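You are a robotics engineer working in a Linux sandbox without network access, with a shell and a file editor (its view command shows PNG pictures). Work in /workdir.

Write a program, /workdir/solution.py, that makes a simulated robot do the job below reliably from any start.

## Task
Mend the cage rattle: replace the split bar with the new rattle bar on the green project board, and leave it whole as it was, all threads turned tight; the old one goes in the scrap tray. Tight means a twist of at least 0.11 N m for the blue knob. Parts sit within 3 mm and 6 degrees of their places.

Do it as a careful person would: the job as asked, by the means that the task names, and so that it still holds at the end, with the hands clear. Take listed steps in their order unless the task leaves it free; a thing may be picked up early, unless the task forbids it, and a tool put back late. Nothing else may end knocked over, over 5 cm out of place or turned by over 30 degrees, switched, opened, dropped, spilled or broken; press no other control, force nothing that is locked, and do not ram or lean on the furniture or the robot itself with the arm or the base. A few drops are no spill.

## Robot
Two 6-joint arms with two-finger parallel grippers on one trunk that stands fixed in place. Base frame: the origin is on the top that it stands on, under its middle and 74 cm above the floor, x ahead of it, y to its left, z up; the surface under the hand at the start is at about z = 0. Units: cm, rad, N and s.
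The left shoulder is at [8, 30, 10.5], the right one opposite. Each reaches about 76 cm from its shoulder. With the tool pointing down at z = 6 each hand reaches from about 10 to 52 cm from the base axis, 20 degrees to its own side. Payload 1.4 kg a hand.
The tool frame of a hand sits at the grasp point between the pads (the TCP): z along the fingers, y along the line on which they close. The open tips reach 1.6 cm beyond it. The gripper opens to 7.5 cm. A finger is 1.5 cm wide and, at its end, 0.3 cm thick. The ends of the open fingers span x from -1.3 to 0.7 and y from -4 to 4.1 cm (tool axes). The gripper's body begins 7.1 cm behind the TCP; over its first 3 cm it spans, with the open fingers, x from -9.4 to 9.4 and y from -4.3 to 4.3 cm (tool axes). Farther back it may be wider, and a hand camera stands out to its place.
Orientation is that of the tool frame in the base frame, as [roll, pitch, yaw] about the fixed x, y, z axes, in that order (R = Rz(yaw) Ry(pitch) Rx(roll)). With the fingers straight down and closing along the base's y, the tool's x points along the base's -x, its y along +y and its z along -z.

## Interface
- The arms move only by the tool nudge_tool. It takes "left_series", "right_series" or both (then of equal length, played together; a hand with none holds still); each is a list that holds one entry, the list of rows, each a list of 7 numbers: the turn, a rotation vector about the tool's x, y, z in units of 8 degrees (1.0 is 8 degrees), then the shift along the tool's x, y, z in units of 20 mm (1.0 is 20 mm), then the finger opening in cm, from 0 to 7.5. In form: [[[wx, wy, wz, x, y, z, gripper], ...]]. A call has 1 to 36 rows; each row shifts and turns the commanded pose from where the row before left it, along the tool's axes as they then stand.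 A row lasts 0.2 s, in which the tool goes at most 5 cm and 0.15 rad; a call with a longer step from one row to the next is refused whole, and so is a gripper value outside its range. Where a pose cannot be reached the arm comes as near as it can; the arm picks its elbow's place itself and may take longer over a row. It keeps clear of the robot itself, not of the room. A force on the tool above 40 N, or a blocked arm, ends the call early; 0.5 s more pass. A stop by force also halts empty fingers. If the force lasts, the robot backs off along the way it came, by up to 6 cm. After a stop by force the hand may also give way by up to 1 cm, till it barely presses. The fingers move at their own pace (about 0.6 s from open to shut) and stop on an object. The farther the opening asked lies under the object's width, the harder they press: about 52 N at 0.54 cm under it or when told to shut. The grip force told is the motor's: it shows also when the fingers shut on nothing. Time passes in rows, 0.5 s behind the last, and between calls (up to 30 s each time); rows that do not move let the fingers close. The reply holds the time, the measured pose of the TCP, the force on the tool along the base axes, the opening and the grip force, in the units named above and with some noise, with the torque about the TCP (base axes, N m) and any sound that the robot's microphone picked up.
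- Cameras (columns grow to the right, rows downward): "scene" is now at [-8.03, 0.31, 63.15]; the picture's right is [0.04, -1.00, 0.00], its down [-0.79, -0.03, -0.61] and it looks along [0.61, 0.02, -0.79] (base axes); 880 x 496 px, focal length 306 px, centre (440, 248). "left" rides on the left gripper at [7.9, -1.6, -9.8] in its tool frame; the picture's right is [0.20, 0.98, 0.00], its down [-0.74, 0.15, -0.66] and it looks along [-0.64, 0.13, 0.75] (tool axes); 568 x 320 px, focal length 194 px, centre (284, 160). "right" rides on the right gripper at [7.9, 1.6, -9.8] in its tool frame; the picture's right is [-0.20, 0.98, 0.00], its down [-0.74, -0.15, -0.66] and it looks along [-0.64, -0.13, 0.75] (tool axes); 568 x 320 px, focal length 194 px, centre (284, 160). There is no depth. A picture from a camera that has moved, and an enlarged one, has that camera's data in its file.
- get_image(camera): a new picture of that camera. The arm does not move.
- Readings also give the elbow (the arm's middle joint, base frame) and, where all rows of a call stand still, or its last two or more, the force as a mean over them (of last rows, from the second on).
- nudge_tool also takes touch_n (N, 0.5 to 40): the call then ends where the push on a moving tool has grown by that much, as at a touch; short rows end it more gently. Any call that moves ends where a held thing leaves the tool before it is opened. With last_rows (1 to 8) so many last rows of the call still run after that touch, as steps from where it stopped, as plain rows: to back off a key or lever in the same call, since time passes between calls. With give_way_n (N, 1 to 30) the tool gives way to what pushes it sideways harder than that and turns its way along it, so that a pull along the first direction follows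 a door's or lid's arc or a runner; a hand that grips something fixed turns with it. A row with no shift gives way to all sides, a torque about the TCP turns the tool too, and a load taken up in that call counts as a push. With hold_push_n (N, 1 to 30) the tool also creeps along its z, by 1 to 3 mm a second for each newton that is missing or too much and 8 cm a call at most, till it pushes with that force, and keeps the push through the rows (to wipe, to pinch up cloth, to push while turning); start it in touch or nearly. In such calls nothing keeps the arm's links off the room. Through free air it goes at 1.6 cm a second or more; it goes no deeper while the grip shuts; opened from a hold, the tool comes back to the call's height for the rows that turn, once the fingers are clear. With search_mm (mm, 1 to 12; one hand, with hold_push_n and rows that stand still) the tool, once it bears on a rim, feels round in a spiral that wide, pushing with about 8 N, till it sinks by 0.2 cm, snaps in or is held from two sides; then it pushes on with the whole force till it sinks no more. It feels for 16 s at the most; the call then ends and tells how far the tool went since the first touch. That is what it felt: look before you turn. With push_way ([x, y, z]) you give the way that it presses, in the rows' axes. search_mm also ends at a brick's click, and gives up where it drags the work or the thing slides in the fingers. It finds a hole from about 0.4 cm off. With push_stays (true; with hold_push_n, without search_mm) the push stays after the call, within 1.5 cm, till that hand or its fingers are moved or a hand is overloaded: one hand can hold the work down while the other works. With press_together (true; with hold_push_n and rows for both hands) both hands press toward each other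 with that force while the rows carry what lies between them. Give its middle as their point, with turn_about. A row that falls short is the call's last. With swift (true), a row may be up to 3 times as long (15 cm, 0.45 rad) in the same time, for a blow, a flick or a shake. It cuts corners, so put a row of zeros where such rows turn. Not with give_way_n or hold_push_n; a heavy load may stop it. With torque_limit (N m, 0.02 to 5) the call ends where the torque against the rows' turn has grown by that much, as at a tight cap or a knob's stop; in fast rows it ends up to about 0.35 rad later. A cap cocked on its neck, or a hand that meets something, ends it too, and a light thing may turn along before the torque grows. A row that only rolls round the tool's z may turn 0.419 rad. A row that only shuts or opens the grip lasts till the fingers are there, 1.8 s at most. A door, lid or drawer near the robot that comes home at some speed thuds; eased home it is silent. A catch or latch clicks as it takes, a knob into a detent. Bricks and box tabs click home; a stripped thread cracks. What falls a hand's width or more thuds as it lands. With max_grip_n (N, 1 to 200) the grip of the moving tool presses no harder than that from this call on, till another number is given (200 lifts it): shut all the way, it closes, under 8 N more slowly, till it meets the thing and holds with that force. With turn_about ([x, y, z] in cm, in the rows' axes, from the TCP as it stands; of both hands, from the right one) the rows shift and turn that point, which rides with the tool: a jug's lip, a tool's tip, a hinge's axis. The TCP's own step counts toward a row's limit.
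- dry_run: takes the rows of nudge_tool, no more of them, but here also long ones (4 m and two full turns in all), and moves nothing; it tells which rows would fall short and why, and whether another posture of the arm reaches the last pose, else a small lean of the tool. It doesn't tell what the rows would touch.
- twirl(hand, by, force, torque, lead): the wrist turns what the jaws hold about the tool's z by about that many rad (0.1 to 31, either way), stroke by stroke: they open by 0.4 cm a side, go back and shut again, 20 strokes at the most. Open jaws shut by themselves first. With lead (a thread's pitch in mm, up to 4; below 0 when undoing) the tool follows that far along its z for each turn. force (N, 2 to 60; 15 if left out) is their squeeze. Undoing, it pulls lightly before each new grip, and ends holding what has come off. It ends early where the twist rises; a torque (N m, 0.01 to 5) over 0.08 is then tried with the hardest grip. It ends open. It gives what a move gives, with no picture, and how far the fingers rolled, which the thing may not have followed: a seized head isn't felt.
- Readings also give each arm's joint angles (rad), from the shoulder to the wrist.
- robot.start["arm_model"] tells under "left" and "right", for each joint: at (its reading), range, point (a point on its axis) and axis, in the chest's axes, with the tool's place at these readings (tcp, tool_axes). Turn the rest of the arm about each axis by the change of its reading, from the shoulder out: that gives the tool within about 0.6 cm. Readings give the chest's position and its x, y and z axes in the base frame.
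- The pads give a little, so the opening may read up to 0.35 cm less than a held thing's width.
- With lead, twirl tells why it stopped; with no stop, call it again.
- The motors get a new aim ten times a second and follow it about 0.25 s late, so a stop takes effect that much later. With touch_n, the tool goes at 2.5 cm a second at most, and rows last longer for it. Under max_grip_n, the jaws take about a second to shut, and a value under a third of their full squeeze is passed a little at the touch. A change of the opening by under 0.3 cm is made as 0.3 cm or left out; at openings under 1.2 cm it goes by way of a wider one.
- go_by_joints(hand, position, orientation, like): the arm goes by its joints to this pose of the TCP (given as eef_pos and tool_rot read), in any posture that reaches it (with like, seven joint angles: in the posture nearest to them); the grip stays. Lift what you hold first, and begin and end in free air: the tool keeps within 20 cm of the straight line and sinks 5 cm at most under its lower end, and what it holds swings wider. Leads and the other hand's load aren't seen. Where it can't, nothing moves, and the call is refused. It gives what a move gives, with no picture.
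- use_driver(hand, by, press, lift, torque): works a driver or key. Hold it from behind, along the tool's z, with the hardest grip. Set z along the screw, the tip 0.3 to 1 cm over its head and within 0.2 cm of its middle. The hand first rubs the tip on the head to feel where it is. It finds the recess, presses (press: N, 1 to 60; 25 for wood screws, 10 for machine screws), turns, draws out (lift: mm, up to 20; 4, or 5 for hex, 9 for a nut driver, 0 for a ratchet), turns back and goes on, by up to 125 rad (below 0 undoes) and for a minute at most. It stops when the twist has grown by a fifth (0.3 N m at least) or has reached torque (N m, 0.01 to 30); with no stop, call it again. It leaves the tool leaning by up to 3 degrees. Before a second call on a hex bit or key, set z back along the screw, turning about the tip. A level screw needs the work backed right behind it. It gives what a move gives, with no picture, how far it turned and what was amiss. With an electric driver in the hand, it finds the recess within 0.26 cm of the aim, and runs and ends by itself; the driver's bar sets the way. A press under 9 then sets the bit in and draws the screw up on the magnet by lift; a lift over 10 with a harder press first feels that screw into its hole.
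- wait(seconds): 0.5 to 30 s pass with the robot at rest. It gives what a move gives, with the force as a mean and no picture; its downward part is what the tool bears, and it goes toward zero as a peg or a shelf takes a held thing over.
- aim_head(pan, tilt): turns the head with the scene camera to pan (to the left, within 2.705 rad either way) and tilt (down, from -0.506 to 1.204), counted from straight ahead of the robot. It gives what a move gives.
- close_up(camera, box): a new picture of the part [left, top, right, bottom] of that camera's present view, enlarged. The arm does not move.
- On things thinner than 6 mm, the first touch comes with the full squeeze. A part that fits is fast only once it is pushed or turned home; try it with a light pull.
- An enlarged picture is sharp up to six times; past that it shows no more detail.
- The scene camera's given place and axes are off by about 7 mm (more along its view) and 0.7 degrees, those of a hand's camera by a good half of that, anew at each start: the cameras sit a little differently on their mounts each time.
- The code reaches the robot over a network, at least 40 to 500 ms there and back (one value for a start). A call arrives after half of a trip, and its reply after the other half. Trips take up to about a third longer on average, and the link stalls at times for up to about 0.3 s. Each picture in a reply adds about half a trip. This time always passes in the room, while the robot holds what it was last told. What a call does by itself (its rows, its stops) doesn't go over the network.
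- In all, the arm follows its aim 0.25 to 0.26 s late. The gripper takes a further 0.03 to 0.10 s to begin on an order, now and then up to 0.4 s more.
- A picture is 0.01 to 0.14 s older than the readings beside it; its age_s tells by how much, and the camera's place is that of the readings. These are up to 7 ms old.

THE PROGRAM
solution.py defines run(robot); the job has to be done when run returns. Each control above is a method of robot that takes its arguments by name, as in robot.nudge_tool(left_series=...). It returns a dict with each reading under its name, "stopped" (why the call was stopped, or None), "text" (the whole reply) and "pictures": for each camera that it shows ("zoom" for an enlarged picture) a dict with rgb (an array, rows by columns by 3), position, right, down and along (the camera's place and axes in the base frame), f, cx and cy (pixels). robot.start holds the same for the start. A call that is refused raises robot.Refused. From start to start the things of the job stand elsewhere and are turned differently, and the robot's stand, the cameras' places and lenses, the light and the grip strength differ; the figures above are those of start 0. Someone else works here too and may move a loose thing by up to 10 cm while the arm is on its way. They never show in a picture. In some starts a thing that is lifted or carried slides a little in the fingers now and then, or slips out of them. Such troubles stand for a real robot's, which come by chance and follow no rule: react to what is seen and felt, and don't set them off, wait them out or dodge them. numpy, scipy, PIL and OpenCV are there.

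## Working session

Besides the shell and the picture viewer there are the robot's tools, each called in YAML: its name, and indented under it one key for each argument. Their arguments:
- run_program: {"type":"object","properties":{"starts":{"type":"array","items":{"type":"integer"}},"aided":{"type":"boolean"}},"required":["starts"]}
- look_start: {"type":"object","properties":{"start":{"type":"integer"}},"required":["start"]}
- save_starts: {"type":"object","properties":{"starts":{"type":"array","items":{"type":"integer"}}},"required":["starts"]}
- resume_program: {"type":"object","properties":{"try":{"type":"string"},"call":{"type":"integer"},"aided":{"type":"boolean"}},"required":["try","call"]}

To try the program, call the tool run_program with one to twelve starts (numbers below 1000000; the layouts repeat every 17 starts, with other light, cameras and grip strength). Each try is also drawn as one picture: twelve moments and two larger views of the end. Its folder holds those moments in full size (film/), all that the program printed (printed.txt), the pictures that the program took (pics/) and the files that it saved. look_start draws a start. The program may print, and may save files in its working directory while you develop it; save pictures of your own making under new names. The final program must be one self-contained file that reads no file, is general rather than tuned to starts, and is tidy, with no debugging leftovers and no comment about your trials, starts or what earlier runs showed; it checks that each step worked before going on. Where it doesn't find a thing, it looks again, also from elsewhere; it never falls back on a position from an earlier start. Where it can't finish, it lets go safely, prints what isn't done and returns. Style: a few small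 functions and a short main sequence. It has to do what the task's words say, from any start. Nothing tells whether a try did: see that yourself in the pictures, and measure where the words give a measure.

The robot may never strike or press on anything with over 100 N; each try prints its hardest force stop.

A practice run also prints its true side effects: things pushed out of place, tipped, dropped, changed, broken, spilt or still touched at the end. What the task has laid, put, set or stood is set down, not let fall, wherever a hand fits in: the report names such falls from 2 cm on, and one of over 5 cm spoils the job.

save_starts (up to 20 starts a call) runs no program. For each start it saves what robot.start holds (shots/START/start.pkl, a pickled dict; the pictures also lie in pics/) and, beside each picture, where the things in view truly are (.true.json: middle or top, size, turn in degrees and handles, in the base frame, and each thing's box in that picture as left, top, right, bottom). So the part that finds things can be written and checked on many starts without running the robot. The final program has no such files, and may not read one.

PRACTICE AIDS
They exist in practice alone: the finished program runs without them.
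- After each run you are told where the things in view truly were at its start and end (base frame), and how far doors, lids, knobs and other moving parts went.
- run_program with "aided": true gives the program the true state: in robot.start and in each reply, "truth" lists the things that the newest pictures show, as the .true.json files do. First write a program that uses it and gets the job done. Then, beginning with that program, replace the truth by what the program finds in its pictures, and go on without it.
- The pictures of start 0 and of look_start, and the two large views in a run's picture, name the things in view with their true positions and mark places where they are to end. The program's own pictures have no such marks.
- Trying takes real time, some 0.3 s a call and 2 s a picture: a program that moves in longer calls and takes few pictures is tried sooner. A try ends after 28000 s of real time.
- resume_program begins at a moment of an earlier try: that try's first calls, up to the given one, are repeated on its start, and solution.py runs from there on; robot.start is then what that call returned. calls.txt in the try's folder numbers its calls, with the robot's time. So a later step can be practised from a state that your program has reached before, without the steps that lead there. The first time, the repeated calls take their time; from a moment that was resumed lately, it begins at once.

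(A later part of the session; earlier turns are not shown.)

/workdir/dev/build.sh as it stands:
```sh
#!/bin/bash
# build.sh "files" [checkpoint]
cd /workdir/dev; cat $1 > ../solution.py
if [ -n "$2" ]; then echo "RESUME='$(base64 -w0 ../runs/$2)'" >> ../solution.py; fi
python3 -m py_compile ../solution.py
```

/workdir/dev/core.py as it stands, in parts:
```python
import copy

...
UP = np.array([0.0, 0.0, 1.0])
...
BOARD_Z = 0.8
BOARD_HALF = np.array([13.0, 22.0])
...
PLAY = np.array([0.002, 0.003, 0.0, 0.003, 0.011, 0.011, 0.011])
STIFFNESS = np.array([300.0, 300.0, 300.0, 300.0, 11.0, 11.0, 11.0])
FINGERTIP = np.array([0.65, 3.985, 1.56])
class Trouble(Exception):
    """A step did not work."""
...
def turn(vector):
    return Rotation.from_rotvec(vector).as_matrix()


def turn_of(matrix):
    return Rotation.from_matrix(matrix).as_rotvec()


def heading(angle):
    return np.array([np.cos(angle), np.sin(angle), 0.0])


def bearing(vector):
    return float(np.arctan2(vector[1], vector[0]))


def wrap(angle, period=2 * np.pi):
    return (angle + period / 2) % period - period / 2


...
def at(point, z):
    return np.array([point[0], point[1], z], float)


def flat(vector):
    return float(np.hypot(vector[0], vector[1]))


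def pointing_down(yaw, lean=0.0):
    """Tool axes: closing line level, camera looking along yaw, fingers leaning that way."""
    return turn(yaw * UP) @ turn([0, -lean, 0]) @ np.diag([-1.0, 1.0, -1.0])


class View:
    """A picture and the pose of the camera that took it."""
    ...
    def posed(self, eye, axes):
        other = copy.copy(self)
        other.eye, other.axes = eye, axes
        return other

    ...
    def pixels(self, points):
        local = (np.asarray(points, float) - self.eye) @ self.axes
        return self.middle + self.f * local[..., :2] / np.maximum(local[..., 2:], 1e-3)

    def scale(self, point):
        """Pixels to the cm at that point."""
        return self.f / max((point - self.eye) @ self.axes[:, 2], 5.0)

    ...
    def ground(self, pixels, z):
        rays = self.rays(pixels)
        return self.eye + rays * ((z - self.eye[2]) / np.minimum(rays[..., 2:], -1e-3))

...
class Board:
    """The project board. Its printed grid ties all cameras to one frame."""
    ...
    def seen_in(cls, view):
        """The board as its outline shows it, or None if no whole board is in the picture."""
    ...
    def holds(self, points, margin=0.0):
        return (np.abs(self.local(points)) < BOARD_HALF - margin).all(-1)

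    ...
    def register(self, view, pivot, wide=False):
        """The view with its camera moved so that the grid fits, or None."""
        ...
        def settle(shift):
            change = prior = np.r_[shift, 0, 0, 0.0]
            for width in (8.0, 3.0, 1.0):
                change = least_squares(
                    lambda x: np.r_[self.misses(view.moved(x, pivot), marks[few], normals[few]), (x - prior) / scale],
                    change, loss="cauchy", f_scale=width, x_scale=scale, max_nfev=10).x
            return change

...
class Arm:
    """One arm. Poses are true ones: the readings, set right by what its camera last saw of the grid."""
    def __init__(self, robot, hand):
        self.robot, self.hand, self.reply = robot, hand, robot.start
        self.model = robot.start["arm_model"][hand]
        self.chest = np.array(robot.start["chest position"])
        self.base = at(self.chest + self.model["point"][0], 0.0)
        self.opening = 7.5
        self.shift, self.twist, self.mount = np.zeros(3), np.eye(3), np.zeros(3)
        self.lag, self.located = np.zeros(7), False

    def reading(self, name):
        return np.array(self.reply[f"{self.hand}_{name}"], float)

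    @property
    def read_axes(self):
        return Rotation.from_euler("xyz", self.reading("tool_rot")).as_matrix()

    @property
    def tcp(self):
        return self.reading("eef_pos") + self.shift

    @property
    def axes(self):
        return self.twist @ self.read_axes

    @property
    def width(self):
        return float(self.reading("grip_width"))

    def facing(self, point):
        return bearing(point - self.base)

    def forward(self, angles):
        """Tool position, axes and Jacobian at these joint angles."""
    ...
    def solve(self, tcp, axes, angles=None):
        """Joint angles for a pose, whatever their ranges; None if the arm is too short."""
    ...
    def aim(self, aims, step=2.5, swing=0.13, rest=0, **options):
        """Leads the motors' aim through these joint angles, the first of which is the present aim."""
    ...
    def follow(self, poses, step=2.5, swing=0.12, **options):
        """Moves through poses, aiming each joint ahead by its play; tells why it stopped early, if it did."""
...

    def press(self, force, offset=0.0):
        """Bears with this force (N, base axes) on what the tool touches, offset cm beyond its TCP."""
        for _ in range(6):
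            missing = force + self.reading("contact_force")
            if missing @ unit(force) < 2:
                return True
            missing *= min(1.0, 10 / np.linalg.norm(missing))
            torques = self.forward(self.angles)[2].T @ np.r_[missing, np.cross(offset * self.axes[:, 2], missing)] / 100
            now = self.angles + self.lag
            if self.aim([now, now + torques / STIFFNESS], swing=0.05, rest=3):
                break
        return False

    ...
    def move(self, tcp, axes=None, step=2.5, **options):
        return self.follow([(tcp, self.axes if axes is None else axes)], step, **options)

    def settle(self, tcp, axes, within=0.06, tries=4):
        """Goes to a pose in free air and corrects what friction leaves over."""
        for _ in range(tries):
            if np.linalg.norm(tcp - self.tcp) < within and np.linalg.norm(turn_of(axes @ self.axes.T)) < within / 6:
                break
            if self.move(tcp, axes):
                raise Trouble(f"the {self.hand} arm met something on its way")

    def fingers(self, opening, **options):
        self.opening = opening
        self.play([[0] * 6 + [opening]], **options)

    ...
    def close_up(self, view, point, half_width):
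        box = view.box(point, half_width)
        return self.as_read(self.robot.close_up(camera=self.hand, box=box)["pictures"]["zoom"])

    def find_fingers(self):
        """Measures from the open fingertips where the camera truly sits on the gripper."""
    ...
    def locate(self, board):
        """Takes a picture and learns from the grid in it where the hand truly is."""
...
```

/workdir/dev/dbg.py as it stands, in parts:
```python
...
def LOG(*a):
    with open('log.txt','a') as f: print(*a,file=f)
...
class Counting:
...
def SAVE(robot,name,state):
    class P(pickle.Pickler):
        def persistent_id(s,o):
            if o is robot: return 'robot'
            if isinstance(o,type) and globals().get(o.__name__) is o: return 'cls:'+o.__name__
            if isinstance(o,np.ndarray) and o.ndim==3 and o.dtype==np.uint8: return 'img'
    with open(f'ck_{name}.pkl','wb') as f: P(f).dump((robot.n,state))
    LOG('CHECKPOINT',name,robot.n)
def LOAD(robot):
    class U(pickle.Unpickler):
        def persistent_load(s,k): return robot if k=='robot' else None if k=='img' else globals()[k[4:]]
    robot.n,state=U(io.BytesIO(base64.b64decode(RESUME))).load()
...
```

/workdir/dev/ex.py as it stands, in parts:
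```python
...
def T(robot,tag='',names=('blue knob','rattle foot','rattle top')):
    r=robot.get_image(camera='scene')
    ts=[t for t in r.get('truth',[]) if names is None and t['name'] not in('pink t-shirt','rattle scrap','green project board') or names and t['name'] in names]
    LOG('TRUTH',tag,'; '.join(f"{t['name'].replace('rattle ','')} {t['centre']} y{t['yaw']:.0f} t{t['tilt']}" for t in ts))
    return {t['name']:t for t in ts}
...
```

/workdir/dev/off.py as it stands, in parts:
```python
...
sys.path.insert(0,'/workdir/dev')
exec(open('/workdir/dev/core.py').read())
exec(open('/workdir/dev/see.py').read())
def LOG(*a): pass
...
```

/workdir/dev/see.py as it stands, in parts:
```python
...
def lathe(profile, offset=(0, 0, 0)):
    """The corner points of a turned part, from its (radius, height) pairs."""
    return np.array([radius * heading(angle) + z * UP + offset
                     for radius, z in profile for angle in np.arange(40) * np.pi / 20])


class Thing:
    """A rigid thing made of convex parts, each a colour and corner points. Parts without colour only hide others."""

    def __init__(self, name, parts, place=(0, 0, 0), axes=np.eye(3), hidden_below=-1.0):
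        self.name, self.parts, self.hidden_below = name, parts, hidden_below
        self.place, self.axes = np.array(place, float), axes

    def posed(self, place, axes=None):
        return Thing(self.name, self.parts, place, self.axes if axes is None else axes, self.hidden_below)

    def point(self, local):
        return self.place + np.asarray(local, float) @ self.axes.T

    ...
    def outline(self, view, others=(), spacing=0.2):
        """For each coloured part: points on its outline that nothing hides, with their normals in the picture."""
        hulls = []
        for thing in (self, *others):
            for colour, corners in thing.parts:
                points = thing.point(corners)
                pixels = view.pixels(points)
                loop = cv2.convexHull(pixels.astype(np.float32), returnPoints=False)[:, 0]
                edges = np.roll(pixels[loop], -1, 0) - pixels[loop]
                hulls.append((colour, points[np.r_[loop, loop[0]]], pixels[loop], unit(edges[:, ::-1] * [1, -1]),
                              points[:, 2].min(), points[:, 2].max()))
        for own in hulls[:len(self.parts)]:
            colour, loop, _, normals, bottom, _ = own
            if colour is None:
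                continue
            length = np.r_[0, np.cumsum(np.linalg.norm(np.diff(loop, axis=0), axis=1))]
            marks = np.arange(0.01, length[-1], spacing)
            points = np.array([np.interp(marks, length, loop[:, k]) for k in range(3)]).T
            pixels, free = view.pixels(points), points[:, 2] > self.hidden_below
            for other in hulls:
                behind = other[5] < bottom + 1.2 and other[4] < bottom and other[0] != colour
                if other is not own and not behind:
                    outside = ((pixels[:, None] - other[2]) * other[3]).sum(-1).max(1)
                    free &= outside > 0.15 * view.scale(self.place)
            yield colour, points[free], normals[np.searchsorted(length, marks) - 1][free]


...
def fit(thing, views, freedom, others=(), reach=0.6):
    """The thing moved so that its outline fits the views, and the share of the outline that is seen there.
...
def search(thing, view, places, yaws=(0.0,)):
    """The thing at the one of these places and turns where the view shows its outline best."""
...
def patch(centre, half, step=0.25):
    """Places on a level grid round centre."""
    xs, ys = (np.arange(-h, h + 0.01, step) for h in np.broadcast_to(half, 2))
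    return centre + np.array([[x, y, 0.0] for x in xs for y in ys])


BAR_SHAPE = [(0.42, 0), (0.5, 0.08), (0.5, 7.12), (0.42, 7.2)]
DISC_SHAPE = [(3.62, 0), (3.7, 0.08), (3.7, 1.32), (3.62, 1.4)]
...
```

```bash
cd /workdir; python3 - <<'E'
s=open('dev/see.py').read()
s=s.replace(", axes=np.eye(3), hidden_below=-1.0):\n        self.name, self.parts, self.hidden_below = name, parts, hidden_below",", axes=np.eye(3)):\n        self.name, self.parts = name, parts")
s=s.replace("else axes, self.hidden_below)","else axes)")
s=s.replace("pixels, free = view.pixels(points), points[:, 2] > self.hidden_below","pixels, free = view.pixels(points), np.ones(len(points), bool)")
s=s[:s.index("BAR_SHAPE")]
s=s.replace("""    @property
    def tilt(self):""","""    @property
    def corners(self):
        return self.point(np.vstack([corners for _, corners in self.parts]))

    @property
    def cylinders(self):
        \"\"\"Upright cylinders round the parts: x, y, radius, bottom and top.\"\"\"
        parts = [self.point(corners) for _, corners in self.parts]
        return [[*part.mean(0)[:2], np.linalg.norm((part - part.mean(0))[:, :2], axis=1).max(),
                 part[:, 2].min(), part[:, 2].max()] for part in parts]

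    @property
    def tilt(self):""")
s+='''FOOT_TOP, TOP_SEAT, KNOB_SEAT, POST_END, BAR_LENGTH = 1.4, 6.5, 9.2, 9.9, 7.2
SOCKETS = np.array([2.7 * heading(k * 2 * np.pi / 5) + 0.4 * UP for k in range(5)])
DISC = lathe([(3.62, 0), (3.7, 0.08), (3.7, 1.32), (3.62, 1.4)])
BAR = Thing("bar", [("orange", lathe([(0.42, 0), (0.5, 0.08), (0.5, 7.12), (0.42, BAR_LENGTH)]))])
SEATED_BAR = Thing("bar", [("orange", lathe([(0.5, 1.0), (0.5, 7.12), (0.42, BAR_LENGTH)]))])
FOOT = Thing("rattle", [("wood", DISC), (None, lathe([(1.1, FOOT_TOP), (1.1, 4.4)])),
                        (None, lathe([(0.3, 4.4), (0.3, POST_END)]))])
TOP = Thing("top", [("wood", DISC), (None, lathe([(1.6, 1.4), (1.6, 2.7)]))])
KNOB = Thing("knob", [("blue", lathe([(1.28, 0), (1.43, 0.6), (1.4, 1.5), (1.15, 1.95), (0.55, 2.17)]))])
TRAY = Thing("tray", [("white", np.vstack([lathe([(0.45, 0), (0.7, 2.2)], [x, y, 0])
                                            for x in (-5.3, 5.3) for y in (-4.8, 4.8)]))])
'''
open('dev/see.py','w').write(s)

s=open('dev/core.py').read()
s=s.replace("""    def press(self""","""    def nudge(self, point, way, tries=3, **options):
        \"\"\"Shifts a point that rides with the tool a short way, by the stiff joints alone, since the wrist sticks.\"\"\"
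        local, goal = (point - self.tcp) @ self.axes, point + way
        for _ in range(tries):
            offset, angles = self.axes @ local, self.angles
            miss = goal - self.tcp - offset
            if np.linalg.norm(miss) < 0.035:
                break
            jacobian, step = self.forward(angles)[2][:, STIFF_JOINTS], np.zeros(7)
            step[STIFF_JOINTS] = np.linalg.solve(jacobian[:3] + np.cross(jacobian[3:].T, offset).T, miss)
            sense = np.sign(step) * (np.abs(step) > 0.0004)
            lag = np.where(sense, sense * np.maximum(sense * self.lag, 0.7 * PLAY), self.lag)
            stopped = self.aim([angles + self.lag, angles + step + lag], step=0.3, **options)
            LOG('      nudge', miss, '->', goal - self.tcp - self.axes @ local, 'lag', 1000 * self.lag)
            if stopped:
                return stopped
        return None

    def press(self""")
s=s.replace("STIFFNESS = ","STIFF_JOINTS = [0, 1, 3]\nSTIFFNESS = ",1)
s=s.replace("        self.lag, self.located = np.zeros(7), False","        self.lag, self.located, self.grip = np.zeros(7), False, None")
s=s.replace("""    def facing(self, point):""","""    @property
    def load(self):
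        \"\"\"The thing in the hand, where it is now.\"\"\"
        return self.grip.posed(self.tcp + self.axes @ self.grip.place, self.axes @ self.grip.axes)

    def hold(self, thing):
        self.grip = thing.posed((thing.place - self.tcp) @ self.axes, self.axes.T @ thing.axes)

    def facing(self, point):""")
open('dev/core.py','w').write(s)
E
cat > dev/bench.py <<'E'


# ---------------------------------------------------------------- the bench: what stands where, and ways round it

ON_BOARD = (1, 1, 0, 0, 0, 0.15)


def hand_points(opening):
    """Points on the gripper's skin, in tool axes."""
    rim = np.array([(0.65, -7), (0.65, 1.6), (-0.5, 1.6), (-2, 0), (-4, -2), (-6.5, -3.9), (-9.4, -5.2)])
    rim = np.vstack([np.linspace(a, b, int(np.linalg.norm(b - a) / 0.5) + 2) for a, b in zip(rim, rim[1:])])
    thick = np.interp(rim[:, 1], [-4.3, -1, 1.6], [2.0, 0.7, 0.3])
    plates = [np.c_[rim[:, 0], side * (opening / 2 + share * thick), rim[:, 1]] for side in (-1, 1) for share in (0, 1)]
    body = [(x, y, z) for x in np.linspace(-9.4, 10, 11) for y in np.linspace(-4.3, 4.3, 5) for z in (-7.1, -11)]
    return np.vstack([*plates, body])


def clearance(points, cylinders):
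    x, y, radius, bottom, top = np.array(cylinders).T[..., None]
    beside = np.hypot(points[:, 0] - x, points[:, 1] - y) - radius
    return float(np.maximum(beside, np.maximum(points[:, 2] - top, bottom - points[:, 2])).min())


def pinching(point, depth, yaw, lean):
    """The pose that has this point between the pads, depth cm beyond the TCP."""
    axes = pointing_down(yaw, lean)
    return point - depth * axes[:, 2], axes


class Bench:
    """The robot and all it knows of the things before it."""

    def __init__(self, robot):
        self.robot, self.left, self.right = robot, Arm(robot, "left"), Arm(robot, "right")
        self.board = self.head = None
        self.foot, self.loose = FOOT, {}
        self.mounted = {k: SEATED_BAR.posed(socket) for k, socket in enumerate(SOCKETS)}
        self.mounted.update(top=TOP.posed(TOP_SEAT * UP), knob=KNOB.posed(KNOB_SEAT * UP))

    def rattle(self, *without):
        """The foot and what is mounted on it, as one thing."""
        parts = [(colour, thing.point(corners)) for key, thing in self.mounted.items() if key not in without
                 for colour, corners in thing.parts]
        return Thing("rattle", self.foot.parts + parts, self.foot.place, self.foot.axes)

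    def thing(self, key):
        if key == "rattle":
            return self.rattle()
        if key in self.loose:
            return self.loose[key]
        return self.mounted[key].posed(self.foot.point(self.mounted[key].place), self.foot.axes @ self.mounted[key].axes)

    def note(self, key, thing):
        """Takes down where a thing was seen."""
        if key == "rattle":
            self.foot = self.foot.posed(thing.place, thing.axes)
        elif key in self.mounted:
            self.mounted[key] = thing.posed((thing.place - self.foot.place) @ self.foot.axes, self.foot.axes.T @ thing.axes)
        else:
            self.loose[key] = thing

    def others(self, key=None):
        return [thing for name, thing in self.loose.items() if name != key] + [self.rattle(key)] * (key != "rattle")

    def obstacles(self, arm, key=None):
        other = self.right if arm is self.left else self.left
        hand = other.tcp + hand_points(other.width)[::3] @ other.axes.T
        return ([cylinder for thing in self.others(key) for cylinder in thing.cylinders]
                + [[x, y, 1.0, z - 1, z + 1] for x, y, z in hand])

    def choose(self, arm, options, opening, key=None):
        """Of options, each a cost and poses, the poses that keep best clear of things and of the joints' ends."""
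        skin, cylinders, best = hand_points(opening), self.obstacles(arm, key), (-np.inf, None)
        rooms = [min(clearance(tcp + skin @ axes.T, cylinders) for tcp, axes in poses) for _, poses in options]
        merits = [min(room, 1.0, 0.2 * room + 0.6) - cost for room, (cost, _) in zip(rooms, options)]
        for index in np.argsort(merits)[::-1]:
            if merits[index] > best[0] and rooms[index] > 0.1:
                slack = min(arm.slack(*pose) for pose in options[index][1])
                merit = merits[index] - 6 * max(0.0, 0.14 - slack)
                if slack > 0.02 and merit > best[0]:
                    best = merit, options[index][1]
                    note = (round(rooms[index], 2), round(slack, 2), round(options[index][0], 2))
        if best[1] is None:
            raise Trouble(f"the {arm.hand} hand has no clear way to the {key or 'rattle'}")
        LOG('choose', arm.hand, key, note, [(p, round(np.degrees(bearing(a[:, 1])) - 90), round(np.arccos(-a[2, 2]), 2)) for p, a in best[1]])
        return best[1]

    def travel(self, arm, tcp, axes):
        """Up, across and down to a pose, no higher than it takes to keep the hand and its load clear."""
        skin = hand_points(max(arm.opening, arm.width))
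        skin = skin if arm.grip is None else np.vstack([skin, arm.grip.corners[::3]])
        cylinders, spin = self.obstacles(arm) + [[0, 0, 200, -9, 0]], turn_of(axes @ arm.axes.T)
        sweep = np.vstack([at(arm.tcp + share * (tcp - arm.tcp), 0) + skin @ (turn(share * spin) @ arm.axes).T
                           for share in np.linspace(0, 1, 25)])
        heights = np.arange(min(tcp[2], arm.tcp[2]), 24, 0.7)
        height = next((z for z in heights if clearance(sweep + z * UP, cylinders) > 1.1), 24)
        corners = [(at(arm.tcp, max(height, arm.tcp[2])), arm.axes), (at(tcp, max(height, tcp[2])), axes), (tcp, axes)]
        arm.go(corners)

    def rest(self, arm):
        """Takes the hand aside, out of the scene camera's view of the board."""
        side = np.sign(arm.base[1])
        self.travel(arm, arm.base + [27, side * 2, 15], pointing_down(0.3 * side, 0.1))

    def scene(self, point, half_width):
        """An enlarged picture of the scene camera that spans half_width cm to each side of the point."""
        box = self.head.box(point, half_width * self.head.scale(point))
        return View(self.robot.close_up(camera="scene", box=box)["pictures"]["zoom"]).posed(self.head.eye, self.head.axes)

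    def find_board(self):
        for pan, tilt in ((0, 0.95), (0.4, 0.95), (-0.4, 0.95), (0, 0.7), (0, 1.2)):
            self.robot.aim_head(pan=pan, tilt=tilt)
            self.head = View(self.robot.get_image(camera="scene")["pictures"]["scene"])
            board = Board.seen_in(self.head)
            true = board and board.register(self.scene(board.centre, 36), board.centre, wide=True)
            if true:
                error = at(self.head.ground(self.head.posed(true.eye, true.axes).pixels(board.centre), BOARD_Z) - board.centre, 0)
                self.board = Board(board.centre + error, bearing(board.axes[:, 0]))
                self.head = self.head.posed(true.eye + error, true.axes)
                return
        raise Trouble("the green board is not to be seen")

    def find(self, key, thing, yaws=(0.0,)):
        """Looks for a standing thing all over the bench, with the scene camera; None if it is not seen."""
        places = patch(self.board.centre, BOARD_HALF + 9, 0.3 if len(yaws) == 1 else 0.5)
        for other in self.others(key) if self.foot is not FOOT else ():
            places = places[np.linalg.norm((places - other.place)[:, :2], axis=1) > other.cylinders[0][2] * 0.9]
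        rough = search(thing, self.scene(self.board.centre, 38), places, yaws)
        return rough, self.scene(rough.corners.mean(0), 17)
E
cat >> dev/core.py <<'E'

    def go(self, poses, **options):
        """Moves through poses in free air."""
        stopped = self.follow(poses, **{"rest": 1, **options})
        if stopped:
            raise Trouble(f"the {self.hand} arm was stopped on its way ({stopped})")
E
sed -n 1,12p dev/core.py >/dev/null; grep -h -o "stopped[^|]\{0,140\}" runs/0*/log.txt 2>/dev/null | sort | uniq -c | sort -rn | head -12
```

```text
      6 stopped in row 6 (right hand): the force on the tool changed by as much as was asked; the commanded pose now lies on the row's line, as far along a
      4 stopped in row 6 (left hand): the force on the tool changed by as much as was asked; the commanded pose now lies on the row's line, as far along as
      2 stopped: the jaws are shut, and hold nothing']
      2 stopped in row 5 (left hand): the force on the tool changed by as much as was asked; the commanded pose now lies on the row's line, as far along as
      2 stopped in row 4 (right hand): the force on the tool passed its limit at 43 N (the readings are from after the stop); the commanded pose is now the
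      2 stopped in row 4 (left hand): the force on the tool changed by as much as was asked; the commanded pose now lies on the row's line, as far along as
      2 stopped in row 3 (right hand): the force on the tool passed its limit at 40 N (the readings are from after the stop); the commanded pose is now the
      1 stopped: the grip shut on nothing']
      1 stopped: the arm has no room for the strokes']
```

```bash
cd /workdir; python3 - <<'E'
s=open('dev/bench.py').read()
s=s[:s.index("    def find(self")]
s+='''    def find(self, key, model=None):
        """Looks for a standing thing with the scene camera: where it was, then all over, then with the hands aside."""
        thing = self.thing(key) if model is None else model.posed(self.board.centre)
        yaws = {"rattle": np.arange(0, 6.28, 0.105), "tray": np.arange(0, 3.14, 0.15)}.get(key, [0.0])
        others = self.others(key) if self.foot is not FOOT else []
        for attempt in range(model is not None, 3):
            if attempt == 2:
                for arm in (self.left, self.right):
                    self.rest(arm)
            if attempt:
                places = patch(self.board.centre, BOARD_HALF + 9, 0.6 if key == "tray" else 0.3)
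                for other in others:
                    places = places[np.linalg.norm((places - other.place)[:, :2], axis=1) > other.cylinders[0][2] - 2]
                thing = search(thing, self.scene(self.board.centre, 38), places, yaws if key == "tray" else [0.0])
            view = self.scene(thing.corners.mean(0), 17)
            if attempt and key == "rattle":
                thing = search(thing, view, patch(thing.place, 0.25), yaws)
            thing, share = fit(thing, [view], ON_BOARD, others)
            LOG('find', key, attempt, thing.place, round(np.degrees(bearing(thing.axes[:, 0])), 1), round(share, 2))
            if share > 0.55:
                self.note(key, thing)
                return thing
        raise Trouble(f"the {key} is not to be seen")

    def look(self, *arms):
        """What these hands' cameras see, tied to the board's grid."""
        return [view for view in (arm.locate(self.board) for arm in arms) if view is not None]

    def refresh(self, key, views, freedom=ON_BOARD, least=0.35):
        """Fits a thing to the views near where it was; False if they do not show it there."""
        loads = [arm.load for arm in (self.left, self.right) if arm.grip is not None]
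        before = self.thing(key)
        thing, share = fit(before, views, freedom, self.others(key) + loads) if views else (None, 0.0)
        if views: LOG('  refresh', key, thing.place, 'd', thing.place - before.place, 'yaw %.1f tilt %.1f share %.2f' % (np.degrees(bearing(thing.axes[:, 0])), np.degrees(thing.tilt), share))
        if share > least:
            self.note(key, thing)
        return share > least

    def approach(self, arm, key, plan):
        """Goes to the first pose that plan picks and sees that the thing is still there; gives the poses anew."""
        whole = "rattle" if key in self.mounted else key
        for _ in range(4):
            place, poses = self.thing(whole).place, plan()
            self.travel(arm, *poses[0])
            if self.refresh(whole, self.look(arm)) and flat(self.thing(whole).place - place) < 1:
                return [(tcp + self.thing(whole).place - place, axes) for tcp, axes in poses]
            self.rest(arm)
            self.find(whole)
        raise Trouble(f"the {arm.hand} hand does not see the {whole}")
'''
open('dev/bench.py','w').write(s)
E
cat > dev/job.py <<'E'


# ---------------------------------------------------------------- handling

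# For each kind of thing: where on it the pads close, how far beyond the TCP, the opening, its width and the squeeze.
GRASPS = {"knob": (1.05, 0.95, 4.4, 2.65, 40), "top": (2.2, 1.1, 4.6, 3.0, 30), "bar": (6.3, 0.6, 2.4, 0.95, 25)}
IN_HAND = (0.3, 0.3, 0.3, 0.06, 0.06, 0.06)


def grasp_options(arm, thing, hover, leans=(0.15, 0.3, 0.45, 0.6)):
    height, depth = GRASPS[thing.name][:2]
    options = []
    for swing in np.arange(-1.65, 1.66, 0.15):
        for lean in leans:
            tcp, axes = pinching(thing.point(height * UP), depth, arm.facing(thing.place) + swing, lean)
            options.append((0.1 * abs(swing) + 0.3 * abs(lean - leans[1]), [(tcp + hover * UP, axes), (tcp, axes)]))
    return options


def shut_on(arm, thing):
    width, squeeze = GRASPS[thing.name][3:]
    arm.fingers(0, max_grip_n=squeeze)
    if abs(arm.width - width) > 0.4:
        arm.fingers(GRASPS[thing.name][2])
        raise Trouble(f"the {arm.hand} hand did not get hold of the {thing.name}")


def take(bench, arm, key, plan):
    """Shuts the hand on a standing thing, in the pose that plan picks."""
    height, depth, arm.opening = GRASPS[bench.thing(key).name][:3]
    axes = bench.approach(arm, key, plan)[-1][1]
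    for above in (1.3, 0.0):
        pinch = bench.thing(key).point(height * UP)
        arm.go([(pinch - depth * axes[:, 2] + above * UP, axes)], step=1.0)
        bench.refresh(key, bench.look(arm), (0.3, 0.3, 0, 0, 0, 0))
        pads = arm.tcp + depth * arm.axes[:, 2]
        arm.nudge(pads, bench.thing(key).point(height * UP) + above * UP - pads, tries=2)
    shut_on(arm, bench.thing(key))
    arm.hold(bench.thing(key))


def check_load(bench, arm, views, freedom=IN_HAND):
    """Measures how the thing sits in the hand."""
    if arm.width < 0.5:
        raise Trouble(f"the {arm.grip.name} has slipped out of the {arm.hand} hand")
    before = arm.load
    thing, share = fit(before, views, freedom, bench.others())
    LOG('  load', thing.name, thing.place, 'd', thing.place - before.place, 'axis', np.degrees(thing.axes[:2, 2]), 'share %.2f' % share)
    if share > 0.3:
        arm.hold(thing)
    return share > 0.3


def upright(arm, place):
    """The pose that has the load standing upright at this place."""
    axis = np.cross(arm.load.axes[:, 2], UP)
    axes = turn(axis) @ arm.axes
    return place - axes @ arm.grip.place, axes


def let_go(arm, rise):
    thing, arm.grip = arm.load, None
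    arm.fingers(GRASPS[thing.name][2])
    arm.go([(arm.tcp + rise * UP, arm.axes)], step=1.0)
    return thing


def park(bench, arm):
    """Sets the load down on a free spot of the board."""
    load, cylinders, options = arm.load, bench.obstacles(arm), []
    radius, yaw = load.cylinders[0][2], bearing(arm.axes[:, 1]) - np.pi / 2
    for spot in patch(bench.board.centre, BOARD_HALF[1], 2.0):
        room = clearance(np.array([spot + UP]), cylinders) - radius
        if bench.board.holds(spot, radius + 1) and room > 3.5 and flat(spot - bench.foot.place) < 19:
            for swing in np.arange(-1.5, 1.51, 0.5):
                axes = turn((arm.facing(spot) + swing - yaw) * UP) @ upright(arm, spot)[1]
                cost = 0.02 * flat(spot - load.place) + 0.01 * flat(spot - arm.base) + 0.05 * abs(swing)
                options.append((cost, [(spot - axes @ arm.grip.place, axes)]))
    tcp, axes = bench.choose(arm, options, GRASPS[load.name][2] + 1.5)[0]
    bench.travel(arm, tcp + 0.8 * UP, axes)
    check_load(bench, arm, bench.look(arm))
    arm.go([upright(arm, at(arm.load.place, BOARD_Z + 0.3))], step=1.0)
    arm.nudge(arm.load.place, (BOARD_Z - 0.1 - arm.load.place[2]) * UP, tries=1)
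    thing = let_go(arm, 3.0)
    bench.note(thing.name, thing.posed(at(thing.place, BOARD_Z), turn(bearing(thing.axes[:, 0]) * UP)))
    if not bench.refresh(thing.name, bench.look(arm)):
        bench.find(thing.name)


# ---------------------------------------------------------------- the steps

def survey(bench):
    for arm in (bench.left, bench.right):
        for yaw in (0.6, 0.2, 1.0):
            side = np.sign(arm.base[1])
            arm.go([(arm.base + [27, side, 15], pointing_down(yaw * side))])
            if arm.find_fingers():
                break
        else:
            raise Trouble(f"the {arm.hand} camera does not see its fingers")
    bench.find_board()
    bench.find("rattle", bench.rattle())
    bench.find("tray", TRAY)
    bench.find("new bar", BAR)


def hold_foot(bench):
    """The right hand's shut fingers bear on the rim of the foot, between two bars."""
    arm = bench.right

    def plan():
        options = []
        for socket in SOCKETS:
            inward = bearing(bench.foot.axes @ socket)
            tip = bench.foot.place - 3.0 * heading(inward) + (FOOT_TOP + 0.8) * UP
            for slant, lean, roll in itertools.product((0, -0.3, 0.3), (0.72, 0.6), (1, -1)):
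                axes = pointing_down(inward + slant, lean) @ turn(roll * np.pi / 2 * UP)
                cost = 0.3 * abs(wrap(inward + slant - 1.25)) + 0.3 * abs(slant) - lean
                options.append((cost + 0.05 * (axes[2, 1] < 0), [(tip - back * axes[:, 2], axes) for back in (7, 4, 1.6)]))
        return bench.choose(arm, options, 0.0)

    arm.opening = 0.0
    _, near, there = bench.approach(arm, "rattle", plan)
    arm.go([near])
    bench.look(arm)
    arm.settle(*there, within=0.1)
    arm.go([(there[0] - 0.9 * UP, there[1])], step=0.3)
    if not arm.press(-20 * UP, 1.6):
        raise Trouble("the right hand finds no hold on the foot")


def knob_arc(bench):
    """The widest stroke round the knob that the left hand can make, as poses counterclockwise from the knob's place."""
    place, (height, depth, opening) = bench.thing("knob").place, GRASPS["knob"][:3]
    options = [(-half + 0.7 * lean + 0.1 * abs(middle),
                [pinching(place + height * UP, depth, bench.left.facing(place) + middle + yaw, lean)
                 for yaw in np.linspace(-half, half, 5)])
               for half in (1.05, 0.9, 0.7, 0.5) for lean in (0.2, 0.3, 0.4, 0.5, 0.6) for middle in (0, -0.3, 0.3)]
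    return [(tcp - place, axes) for tcp, axes in bench.choose(bench.left, options, opening, "knob")]


def round_knob(bench, arc):
    return [(bench.thing("knob").place + offset, axes) for offset, axes in arc]


def watch_knob(bench):
    """Looks at the rattle with both hands' cameras; gives how high the knob stands over its seat."""
    views = bench.look(bench.left, bench.right)
    if not (bench.refresh("rattle", views) and bench.refresh("knob", views, (0.1, 0.1, 0.3, 0.02, 0.02, 0))):
        raise Trouble("the knob is not on the rattle")
    return bench.mounted["knob"].place[2] - KNOB_SEAT


def regrip(bench, pose):
    arm = bench.left
    arm.nudge(arm.tcp, pose[0] - arm.tcp, tries=1)
    shut_on(arm, KNOB)


def unscrew(bench):
    arm = bench.left
    arm.opening = GRASPS["knob"][2]

    def plan():
        tcp, axes = round_knob(bench, knob_arc(bench))[0]
        return [(tcp + 3.5 * UP, axes), (tcp, axes)]

    arm.go(bench.approach(arm, "knob", plan)[1:], step=1.0)
    arc = knob_arc(bench)
    for _ in range(70):
        rise = watch_knob(bench)
        LOG('RISE', _, round(rise, 3)); T(bench.robot, '', ('blue knob', 'rattle foot', 'rattle top')) if _ % 4 == 0 or rise > 0.5 else 0
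        if _ == 15: SAVE(bench.robot, 'loose', bench)
        if _ == 22: return
        poses = round_knob(bench, arc)
        regrip(bench, poses[0])
        arm.go(poses[1:])
        arm.fingers(GRASPS["knob"][2])
        arm.go(poses[-2::-1])


def run(robot):
    robot = Counting(robot)
    bench = Bench(robot)
    survey(bench)
    hold_foot(bench)
    unscrew(bench)
E
sed -i 's/^import copy/import copy\nimport itertools/' dev/core.py
python3 - <<'E'
s=open('/workdir/dev/dbg.py').read()
s+='''def T(robot,tag='',names=None):
    r=robot.get_image(camera='scene')
    ts=[t for t in r.get('truth',[]) if names is None and t['name'] not in('pink t-shirt','rattle scrap','green project board') or names and t['name'] in names]
    b=[t for t in r.get('truth',[]) if t['name']=='green project board']
    off=BENCH[0].board.centre-at(b[0]['centre'],0.8) if b and BENCH else 0
    LOG('TRUTH',tag,'; '.join(f"{t['name'].replace('rattle ','')} {np.array(t['centre'])+off} y{t['yaw']:.0f} t{t['tilt']}" for t in ts))
    return {t['name']:t for t in ts}
BENCH=[]
'''
s=s.replace("            if isinstance(o,np.ndarray) and o.ndim==3 and o.dtype==np.uint8: return 'img'","            if isinstance(o,np.ndarray) and o.ndim==3 and o.dtype==np.uint8: return ('img',o.shape)\n            if o is FOOT: return 'cls:FOOT'\n            if isinstance(o,dict) and 'pictures' in o and o['pictures']: return ('dict',{k:v for k,v in o.items() if k!='pictures'})")
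s=s.replace("None if k=='img' else","(np.zeros(k[1],np.uint8) if k[0]=='img' else k[1]) if isinstance(k,tuple) else")
open('/workdir/dev/dbg.py','w').write(s)
E
sed -i 's/^    survey(bench)/    BENCH.append(bench)\n    survey(bench)/' dev/job.py
dev/build.sh "core.py see.py bench.py dbg.py job.py"
```

```text
(no output)
```

run_program:
  starts: [2]
  aided: true

```text
start 2: the program ran to its end; ended at 365 s after 198 calls; force stops 0; side effects: rattle foot is still touched; picture: runs/024_start2/film.png
truly, at the start (base frame, cm): red rattle ring middle [38.5, 2.0, 3.0], turned 90.0 degrees; rattle bar middle [39.3, 4.6, 4.8], turned 90.0 degrees; rattle bar middle [36.3, 3.6, 4.8], turned 90.0 degrees; rattle bar middle [36.3, 0.4, 4.8], turned 90.0 degrees; rattle bar middle [38.5, 15.0, 4.4], turned 90.0 degrees; rattle top middle [38.5, 2.0, 8.7], turned 90.0 degrees; blue knob middle [38.5, 2.0, 11.1], turned 90.0 degrees; rattle scrap top [38.5, -12.5, 1.2], turned 90.0 degrees; scrap tray middle [38.5, -12.5, 1.9], turned 90.0 degrees; pink t-shirt middle [23.9, 50.7, 3.2], its own corners (two of the hem, then the upper outer ends) [[34.1, 53.4, 0.2], [25.2, 54.9, 0.1], [16.6, 57.9, 0.3], [27.7, 41.4, 0.1]], the middle of its top edge [14.3, 47.3, 0.9], 23% lying open; rattle foot middle [38.5, 2.0, 5.7], turned 90.0 degrees; green project board middle [38.5, 2.0, 1.2], turned 90.0 degrees
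truly, at the end (base frame, cm): red rattle ring middle [38.2, 2.4, 2.9], turned 100.0 degrees; yellow rattle ring middle [38.2, 2.4, 4.4], turned 100.0 degrees; rattle bar middle [38.7, 5.1, 4.7], turned 99.0 degrees; rattle bar middle [35.9, 3.6, 4.7], turned 99.0 degrees; rattle bar middle [36.4, 0.5, 4.7], turned 100.0 degrees; rattle bar middle [39.5, 0.0, 4.7], turned 100.0 degrees; rattle bar middle [38.5, 15.1, 4.3], turned 90.0 degrees; rattle top middle [38.3, 2.4, 8.6], turned 99.0 degrees; blue knob middle [38.2, 2.4, 11.6], turned -120.0 degrees; split bar middle [40.9, 2.9, 4.7], turned 102.0 degrees; rattle scrap top [38.5, -12.4, 1.1], turned 90.0 degrees; rattle foot middle [38.3, 2.4, 5.6], turned 99.0 degrees; green project board middle [38.5, 2.1, 1.2], turned 90.0 degrees; scrap tray middle [38.5, -12.4, 1.8], turned 90.0 degrees
```

```bash
cd /workdir; grep -E "^(find|choose|RISE|TRUTH|mount|CHECK)" runs/024_start2/log.txt | cut -c1-330; grep -n -A22 "^RISE 5" runs/024_start2/log.txt | cut -c1-200
```

```text
mount left [ 0.51 -0.32 -0.29] [ 0.05 -0.3  -0.06  0.32]
mount right [-0.55 -0.12  0.22] [ 0.06  0.31 -0.05 -0.29]
find rattle 1 [37.03  2.24  0.8 ] 144.2 0.97
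find tray 1 [ 37.   -12.21   0.8 ] 0.1 0.73
find new bar 1 [38.08 15.57  0.8 ] 0.0 0.79
choose right None (0.56, 0.97, np.float64(-0.72)) [(array([34.7 , -5.01,  8.26]), -18, np.float64(0.72)), (array([35.3 , -3.13,  6.01]), -18, np.float64(0.72)), (array([35.79, -1.62,  4.2 ]), -18, np.float64(0.72))]
choose left knob (0.6, 0.15, -0.91) [(array([37.04,  2.41, 11.98]), -102, np.float64(0.2)), (array([36.94,  2.41, 11.98]), -72, np.float64(0.2)), (array([36.86,  2.36, 11.98]), -42, np.float64(0.2)), (array([36.81,  2.27, 11.98]), -12, np.float64(0.2)), (array([36.82,  2.17, 11.98]), 18, np.float64(0.2))]
choose left knob (0.6, 0.14, -0.91) [(array([37.08,  2.42, 11.98]), -102, np.float64(0.2)), (array([36.98,  2.41, 11.98]), -72, np.float64(0.2)), (array([36.9 ,  2.36, 11.98]), -42, np.float64(0.2)), (array([36.86,  2.27, 11.98]), -12, np.float64(0.2)), (array([36.86,  2.17, 11.98]), 18, np.float64(0.2))]
RISE 0 0.011
TRUTH  top [37.03  2.24  8.6 ] y90 t0; blue knob [37.03  2.24 11.  ] y90 t0; foot [37.03  2.24  5.6 ] y90 t0
RISE 1 0.052
RISE 2 0.065
RISE 3 0.116
RISE 4 0.162
TRUTH  top [37.03  2.34  8.6 ] y92 t0; blue knob [37.03  2.34 11.2 ] y-139 t0; foot [37.03  2.34  5.6 ] y92 t0
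RISE 5 0.192
RISE 6 0.231
RISE 7 0.269
RISE 8 0.294
TRUTH  top [36.93  2.34  8.6 ] y94 t0; blue knob [36.93  2.34 11.3 ] y-18 t0; foot [36.93  2.34  5.6 ] y95 t0
RISE 9 0.336
RISE 10 0.368
RISE 11 0.404
RISE 12 0.439
TRUTH  top [36.93  2.44  8.6 ] y97 t0; blue knob [36.93  2.44 11.4 ] y107 t0; foot [36.93  2.44  5.6 ] y97 t0
RISE 13 0.473
RISE 14 0.502
TRUTH  top [36.83  2.44  8.6 ] y97 t0; blue knob [36.83  2.44 11.5 ] y-19 t0; foot [36.83  2.44  5.6 ] y97 t0
RISE 15 0.545
TRUTH  top [36.83  2.44  8.6 ] y98 t0; blue knob [36.83  2.44 11.5 ] y102 t0; foot [36.83  2.44  5.6 ] y98 t0
CHECKPOINT loose 142
RISE 16 0.573
TRUTH  top [36.83  2.44  8.6 ] y98 t0; blue knob [36.83  2.44 11.6 ] y-139 t0; foot [36.83  2.44  5.6 ] y98 t0
RISE 17 0.607
TRUTH  top [36.83  2.54  8.6 ] y98 t0; blue knob [36.83  2.44 11.6 ] y-17 t0; foot [36.83  2.44  5.6 ] y98 t0
RISE 18 0.63
TRUTH  top [36.83  2.54  8.6 ] y99 t0; blue knob [36.83  2.54 11.6 ] y104 t0; foot [36.83  2.54  5.6 ] y99 t0
RISE 19 0.629
TRUTH  top [36.83  2.54  8.6 ] y99 t0; blue knob [36.83  2.54 11.6 ] y-139 t0; foot [36.83  2.54  5.6 ] y99 t0
RISE 20 0.63
TRUTH  top [36.83  2.54  8.6 ] y99 t0; blue knob [36.83  2.54 11.6 ] y-6 t0; foot [36.83  2.54  5.6 ] y99 t0
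RISE 21 0.629
TRUTH  top [36.83  2.54  8.6 ] y99 t0; blue knob [36.83  2.54 11.6 ] y119 t0; foot [36.83  2.54  5.6 ] y99 t0
RISE 22 0.632
TRUTH  top [36.83  2.54  8.6 ] y99 t0; blue knob [36.73  2.54 11.6 ] y-120 t0; foot [36.83  2.54  5.6 ] y99 t0
110:RISE 5 0.192
111-l t 112.7 p [36.98  2.46 11.92] yaw -103 z [-0.06 -0.2 ] F [ 4.2 -3.6  1.6] M [ 0.04 -0.04  0.04] w 4.46 0.1   
112-      nudge [0.14 0.24 0.13] -> [0.09 0.02 0.25] lag [-3.17 -7.35 -0.    0.64 10.11 -0.09  3.61]
113-l t 114.4 p [37.23  2.43 11.9 ] yaw -103 z [-0.05 -0.2 ] F [-5.2  2.9 -2. ] M [ 0.01 -0.11  0.02] w 2.69 36.8 {'max_grip_n': 40}  
114-l t 119.5 p [36.99  2.1  11.96] yaw 18 z [0.2  0.06] F [-3.2  1.3 -0.3] M [ 0.09  0.13 -0.07] w 2.69 37.2   
115-      lag [ -3.2    6.24   0.   -16.81  30.77   9.8   13.28] miss [ 0.13 -0.14 -0.21]
116-l t 120.6 p [36.58  2.34 12.14] yaw 18 z [0.18 0.07] F [-0.1  0.   1.2] M [-0.03 -0.01 -0.04] w 4.4 0.0   
117-l t 125.8 p [36.99  2.24 12.26] yaw -103 z [-0.05 -0.2 ] F [-3.7  4.1 -1.9] M [ 0.01 -0.03  0.06] w 4.4 0.1   
118-      lag [-1.76 -3.78  0.   11.55  1.52 -5.35 -3.4 ] miss [-0.08 -0.24  0.09]
119-  register [-0.   -0.01  0.  ] [ 0.02 -0.02  0.  ] 1349 0.92
120-  register [-0.01  0.01 -0.  ] [0.02 0.01 0.02] 1290 0.96
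121-  refresh rattle [36.98  2.35  0.8 ] d [-0.02  0.03  0.  ] yaw 147.5 tilt 0.0 share 0.79
122-  refresh knob [37.01  2.34 10.23] d [0.   0.01 0.04] yaw 147.5 tilt 0.9 share 0.96
123-RISE 6 0.231
124-l t 127.7 p [36.89  2.56 11.95] yaw -103 z [-0.06 -0.19] F [ 2.5 -1.8 -0.4] M [ 0.05 -0.04  0.04] w 4.4 0.1   
125-      nudge [ 0.06  0.3  -0.05] -> [ 0.16 -0.03  0.27] lag [-3.17 -5.62  0.   -2.6   0.02 -2.99  6.66]
126-l t 129.4 p [37.15  2.32 11.95] yaw -103 z [-0.04 -0.2 ] F [-5.2  3.8  0.6] M [ 0.01 -0.15 -0.01] w 2.53 37.0 {'max_grip_n': 40}  
127-l t 134.5 p [37.03  2.17 12.02] yaw 18 z [0.2  0.06] F [-3.7  2.9 -0.3] M [ 0.07  0.11 -0.06] w 2.53 36.7   
128-      lag [ -2.87   4.71  -0.   -13.57  29.58   7.47  15.72] miss [ 0.2  -0.11 -0.2 ]
129-l t 135.6 p [36.54  2.62 12.03] yaw 18 z [0.18 0.08] F [-0.2 -0.1 -0.4] M [ 0.01  0.   -0.05] w 4.43 0.1   
130-l t 140.7 p [36.92  2.29 12.35] yaw -103 z [-0.05 -0.2 ] F [-4.6  4.5 -2.6] M [ 0.04 -0.05  0.02] w 4.43 0.1   
131-      lag [ 0.48 -0.94 -0.    8.66  1.96  2.05 -1.17] miss [-0.13 -0.24  0.13]
132-  register [-0.   -0.02  0.04] [0.05 0.01 0.02] 1366 0.92
```

```bash
cd /workdir; cat > dev/e19.py <<'E'
def run(robot):
    A=Arm(robot,'left');out=[]
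    p=np.array([40,14,16.]);ax=pointing_down(-0.3,0.3)
    A.go([(p,ax),(p-3*UP,ax)],rest=3)
    cmd=np.zeros(7);q0=A.angles
    def rec():
        J=A.forward(A.angles)[2];tau=-J.T@np.r_[A.reading('contact_force')/100,A.reading('moment')]
        out.append((cmd.copy(),A.angles-q0,tau,A.reading('joint angles')))
        LOG('cmd',1000*cmd,'q',np.round(1000*(A.angles-q0),1),'tau',tau)
    rec()
    for j,seq in ((1,[3,6,9,12,13,10,7,4,1,-2,-3,0,3,6]),(3,[3,6,9,12,13,10,7,4,1,-2,-3,0,3,6]),(0,[3,6,9,10,7,4,1,-2,-3,0,3]),(4,[8,16,24,32,35,27,19,11,3,-5,-8])):
        LOG('joint',j)
        for x in seq:
            new=cmd.copy();new[j]=x/1000
            A.aim([q0+cmd,q0+new],rest=2);cmd=new;rec()
E
dev/build.sh "core.py dbg.py e19.py"
```

```text
(no output)
```

run_program:
  starts: [2,3]
  aided: true

```text
start 2: the program ran to its end; ended at 68 s after 51 calls; force stops 0; side effects: none; picture: runs/025_start2/film.png
truly, at the start (base frame, cm): red rattle ring middle [38.5, 2.0, 3.0], turned 90.0 degrees; rattle bar middle [39.3, 4.6, 4.8], turned 90.0 degrees; rattle bar middle [36.3, 3.6, 4.8], turned 90.0 degrees; rattle bar middle [36.3, 0.4, 4.8], turned 90.0 degrees; rattle bar middle [38.5, 15.0, 4.4], turned 90.0 degrees; rattle top middle [38.5, 2.0, 8.7], turned 90.0 degrees; blue knob middle [38.5, 2.0, 11.1], turned 90.0 degrees; rattle scrap top [38.5, -12.5, 1.2], turned 90.0 degrees; scrap tray middle [38.5, -12.5, 1.9], turned 90.0 degrees; pink t-shirt middle [23.9, 50.7, 3.2], its own corners (two of the hem, then the upper outer ends) [[34.1, 53.4, 0.2], [25.2, 54.9, 0.1], [16.6, 57.9, 0.3], [27.7, 41.4, 0.1]], the middle of its top edge [14.3, 47.3, 0.9], 23% lying open; rattle foot middle [38.5, 2.0, 5.7], turned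 90.0 degrees; green project board middle [38.5, 2.0, 1.2], turned 90.0 degrees
truly, at the end (base frame, cm): red rattle ring middle [38.5, 2.0, 3.0], turned 90.0 degrees; rattle bar middle [39.3, 4.6, 4.8], turned 90.0 degrees; rattle bar middle [36.3, 3.6, 4.8], turned 90.0 degrees; rattle bar middle [36.3, 0.4, 4.8], turned 90.0 degrees; rattle bar middle [38.5, 15.0, 4.4], turned 90.0 degrees; rattle top middle [38.5, 2.0, 8.7], turned 90.0 degrees; blue knob middle [38.5, 2.0, 11.1], turned 90.0 degrees; rattle scrap top [38.5, -12.5, 1.2], turned 90.0 degrees; rattle foot middle [38.5, 2.0, 5.7], turned 90.0 degrees; green project board middle [38.5, 2.0, 1.2], turned 90.0 degrees; scrap tray middle [38.5, -12.5, 1.9], turned 90.0 degrees; pink t-shirt middle [23.9, 50.7, 3.2], its own corners (two of the hem, then the upper outer ends) [[34.1, 53.4, 0.2], [25.2, 54.9, 0.1], [16.6, 57.9, 0.3], [27.7, 41.4, 0.1]], the middle of its top edge [14.3, 47.3, 0.9], 23% lying open

start 3: the program ran to its end; ended at 62 s after 51 calls; force stops 0; side effects: none; picture: runs/025_start3/film.png
truly, at the start (base frame, cm): rattle bar middle [26.3, 3.6, 4.8], turned 90.0 degrees; rattle bar middle [26.3, 0.4, 4.8], turned 90.0 degrees; rattle bar middle [28.5, 15.0, 4.4], turned 90.0 degrees; rattle top middle [28.5, 2.0, 8.7], turned 90.0 degrees; blue knob middle [28.5, 2.0, 11.1], turned 90.0 degrees; rattle scrap top [28.5, -12.5, 1.2], turned 90.0 degrees; scrap tray middle [28.5, -12.5, 1.9], turned 90.0 degrees; rattle foot middle [28.5, 2.0, 5.7], turned 90.0 degrees; green project board middle [28.5, 2.0, 1.2], turned 90.0 degrees; pink t-shirt middle [13.9, 50.7, 3.2], its own corners (two of the hem, then the upper outer ends)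 [[24.1, 53.4, 0.2], [15.2, 54.9, 0.1], [6.6, 57.9, 0.3], [17.7, 41.4, 0.1]], the middle of its top edge [4.3, 47.3, 0.9], 23% lying open
truly, at the end (base frame, cm): rattle bar middle [26.3, 3.6, 4.8], turned 90.0 degrees; rattle bar middle [26.3, 0.4, 4.8], turned 90.0 degrees; rattle bar middle [28.5, 15.0, 4.4], turned 90.0 degrees; rattle top middle [28.5, 2.0, 8.7], turned 90.0 degrees; blue knob middle [28.5, 2.0, 11.1], turned 90.0 degrees; rattle scrap top [28.5, -12.5, 1.2], turned 90.0 degrees; rattle foot middle [28.5, 2.0, 5.7], turned 90.0 degrees; green project board middle [28.5, 2.0, 1.2], turned 90.0 degrees; scrap tray middle [28.5, -12.5, 1.9], turned 90.0 degrees
```

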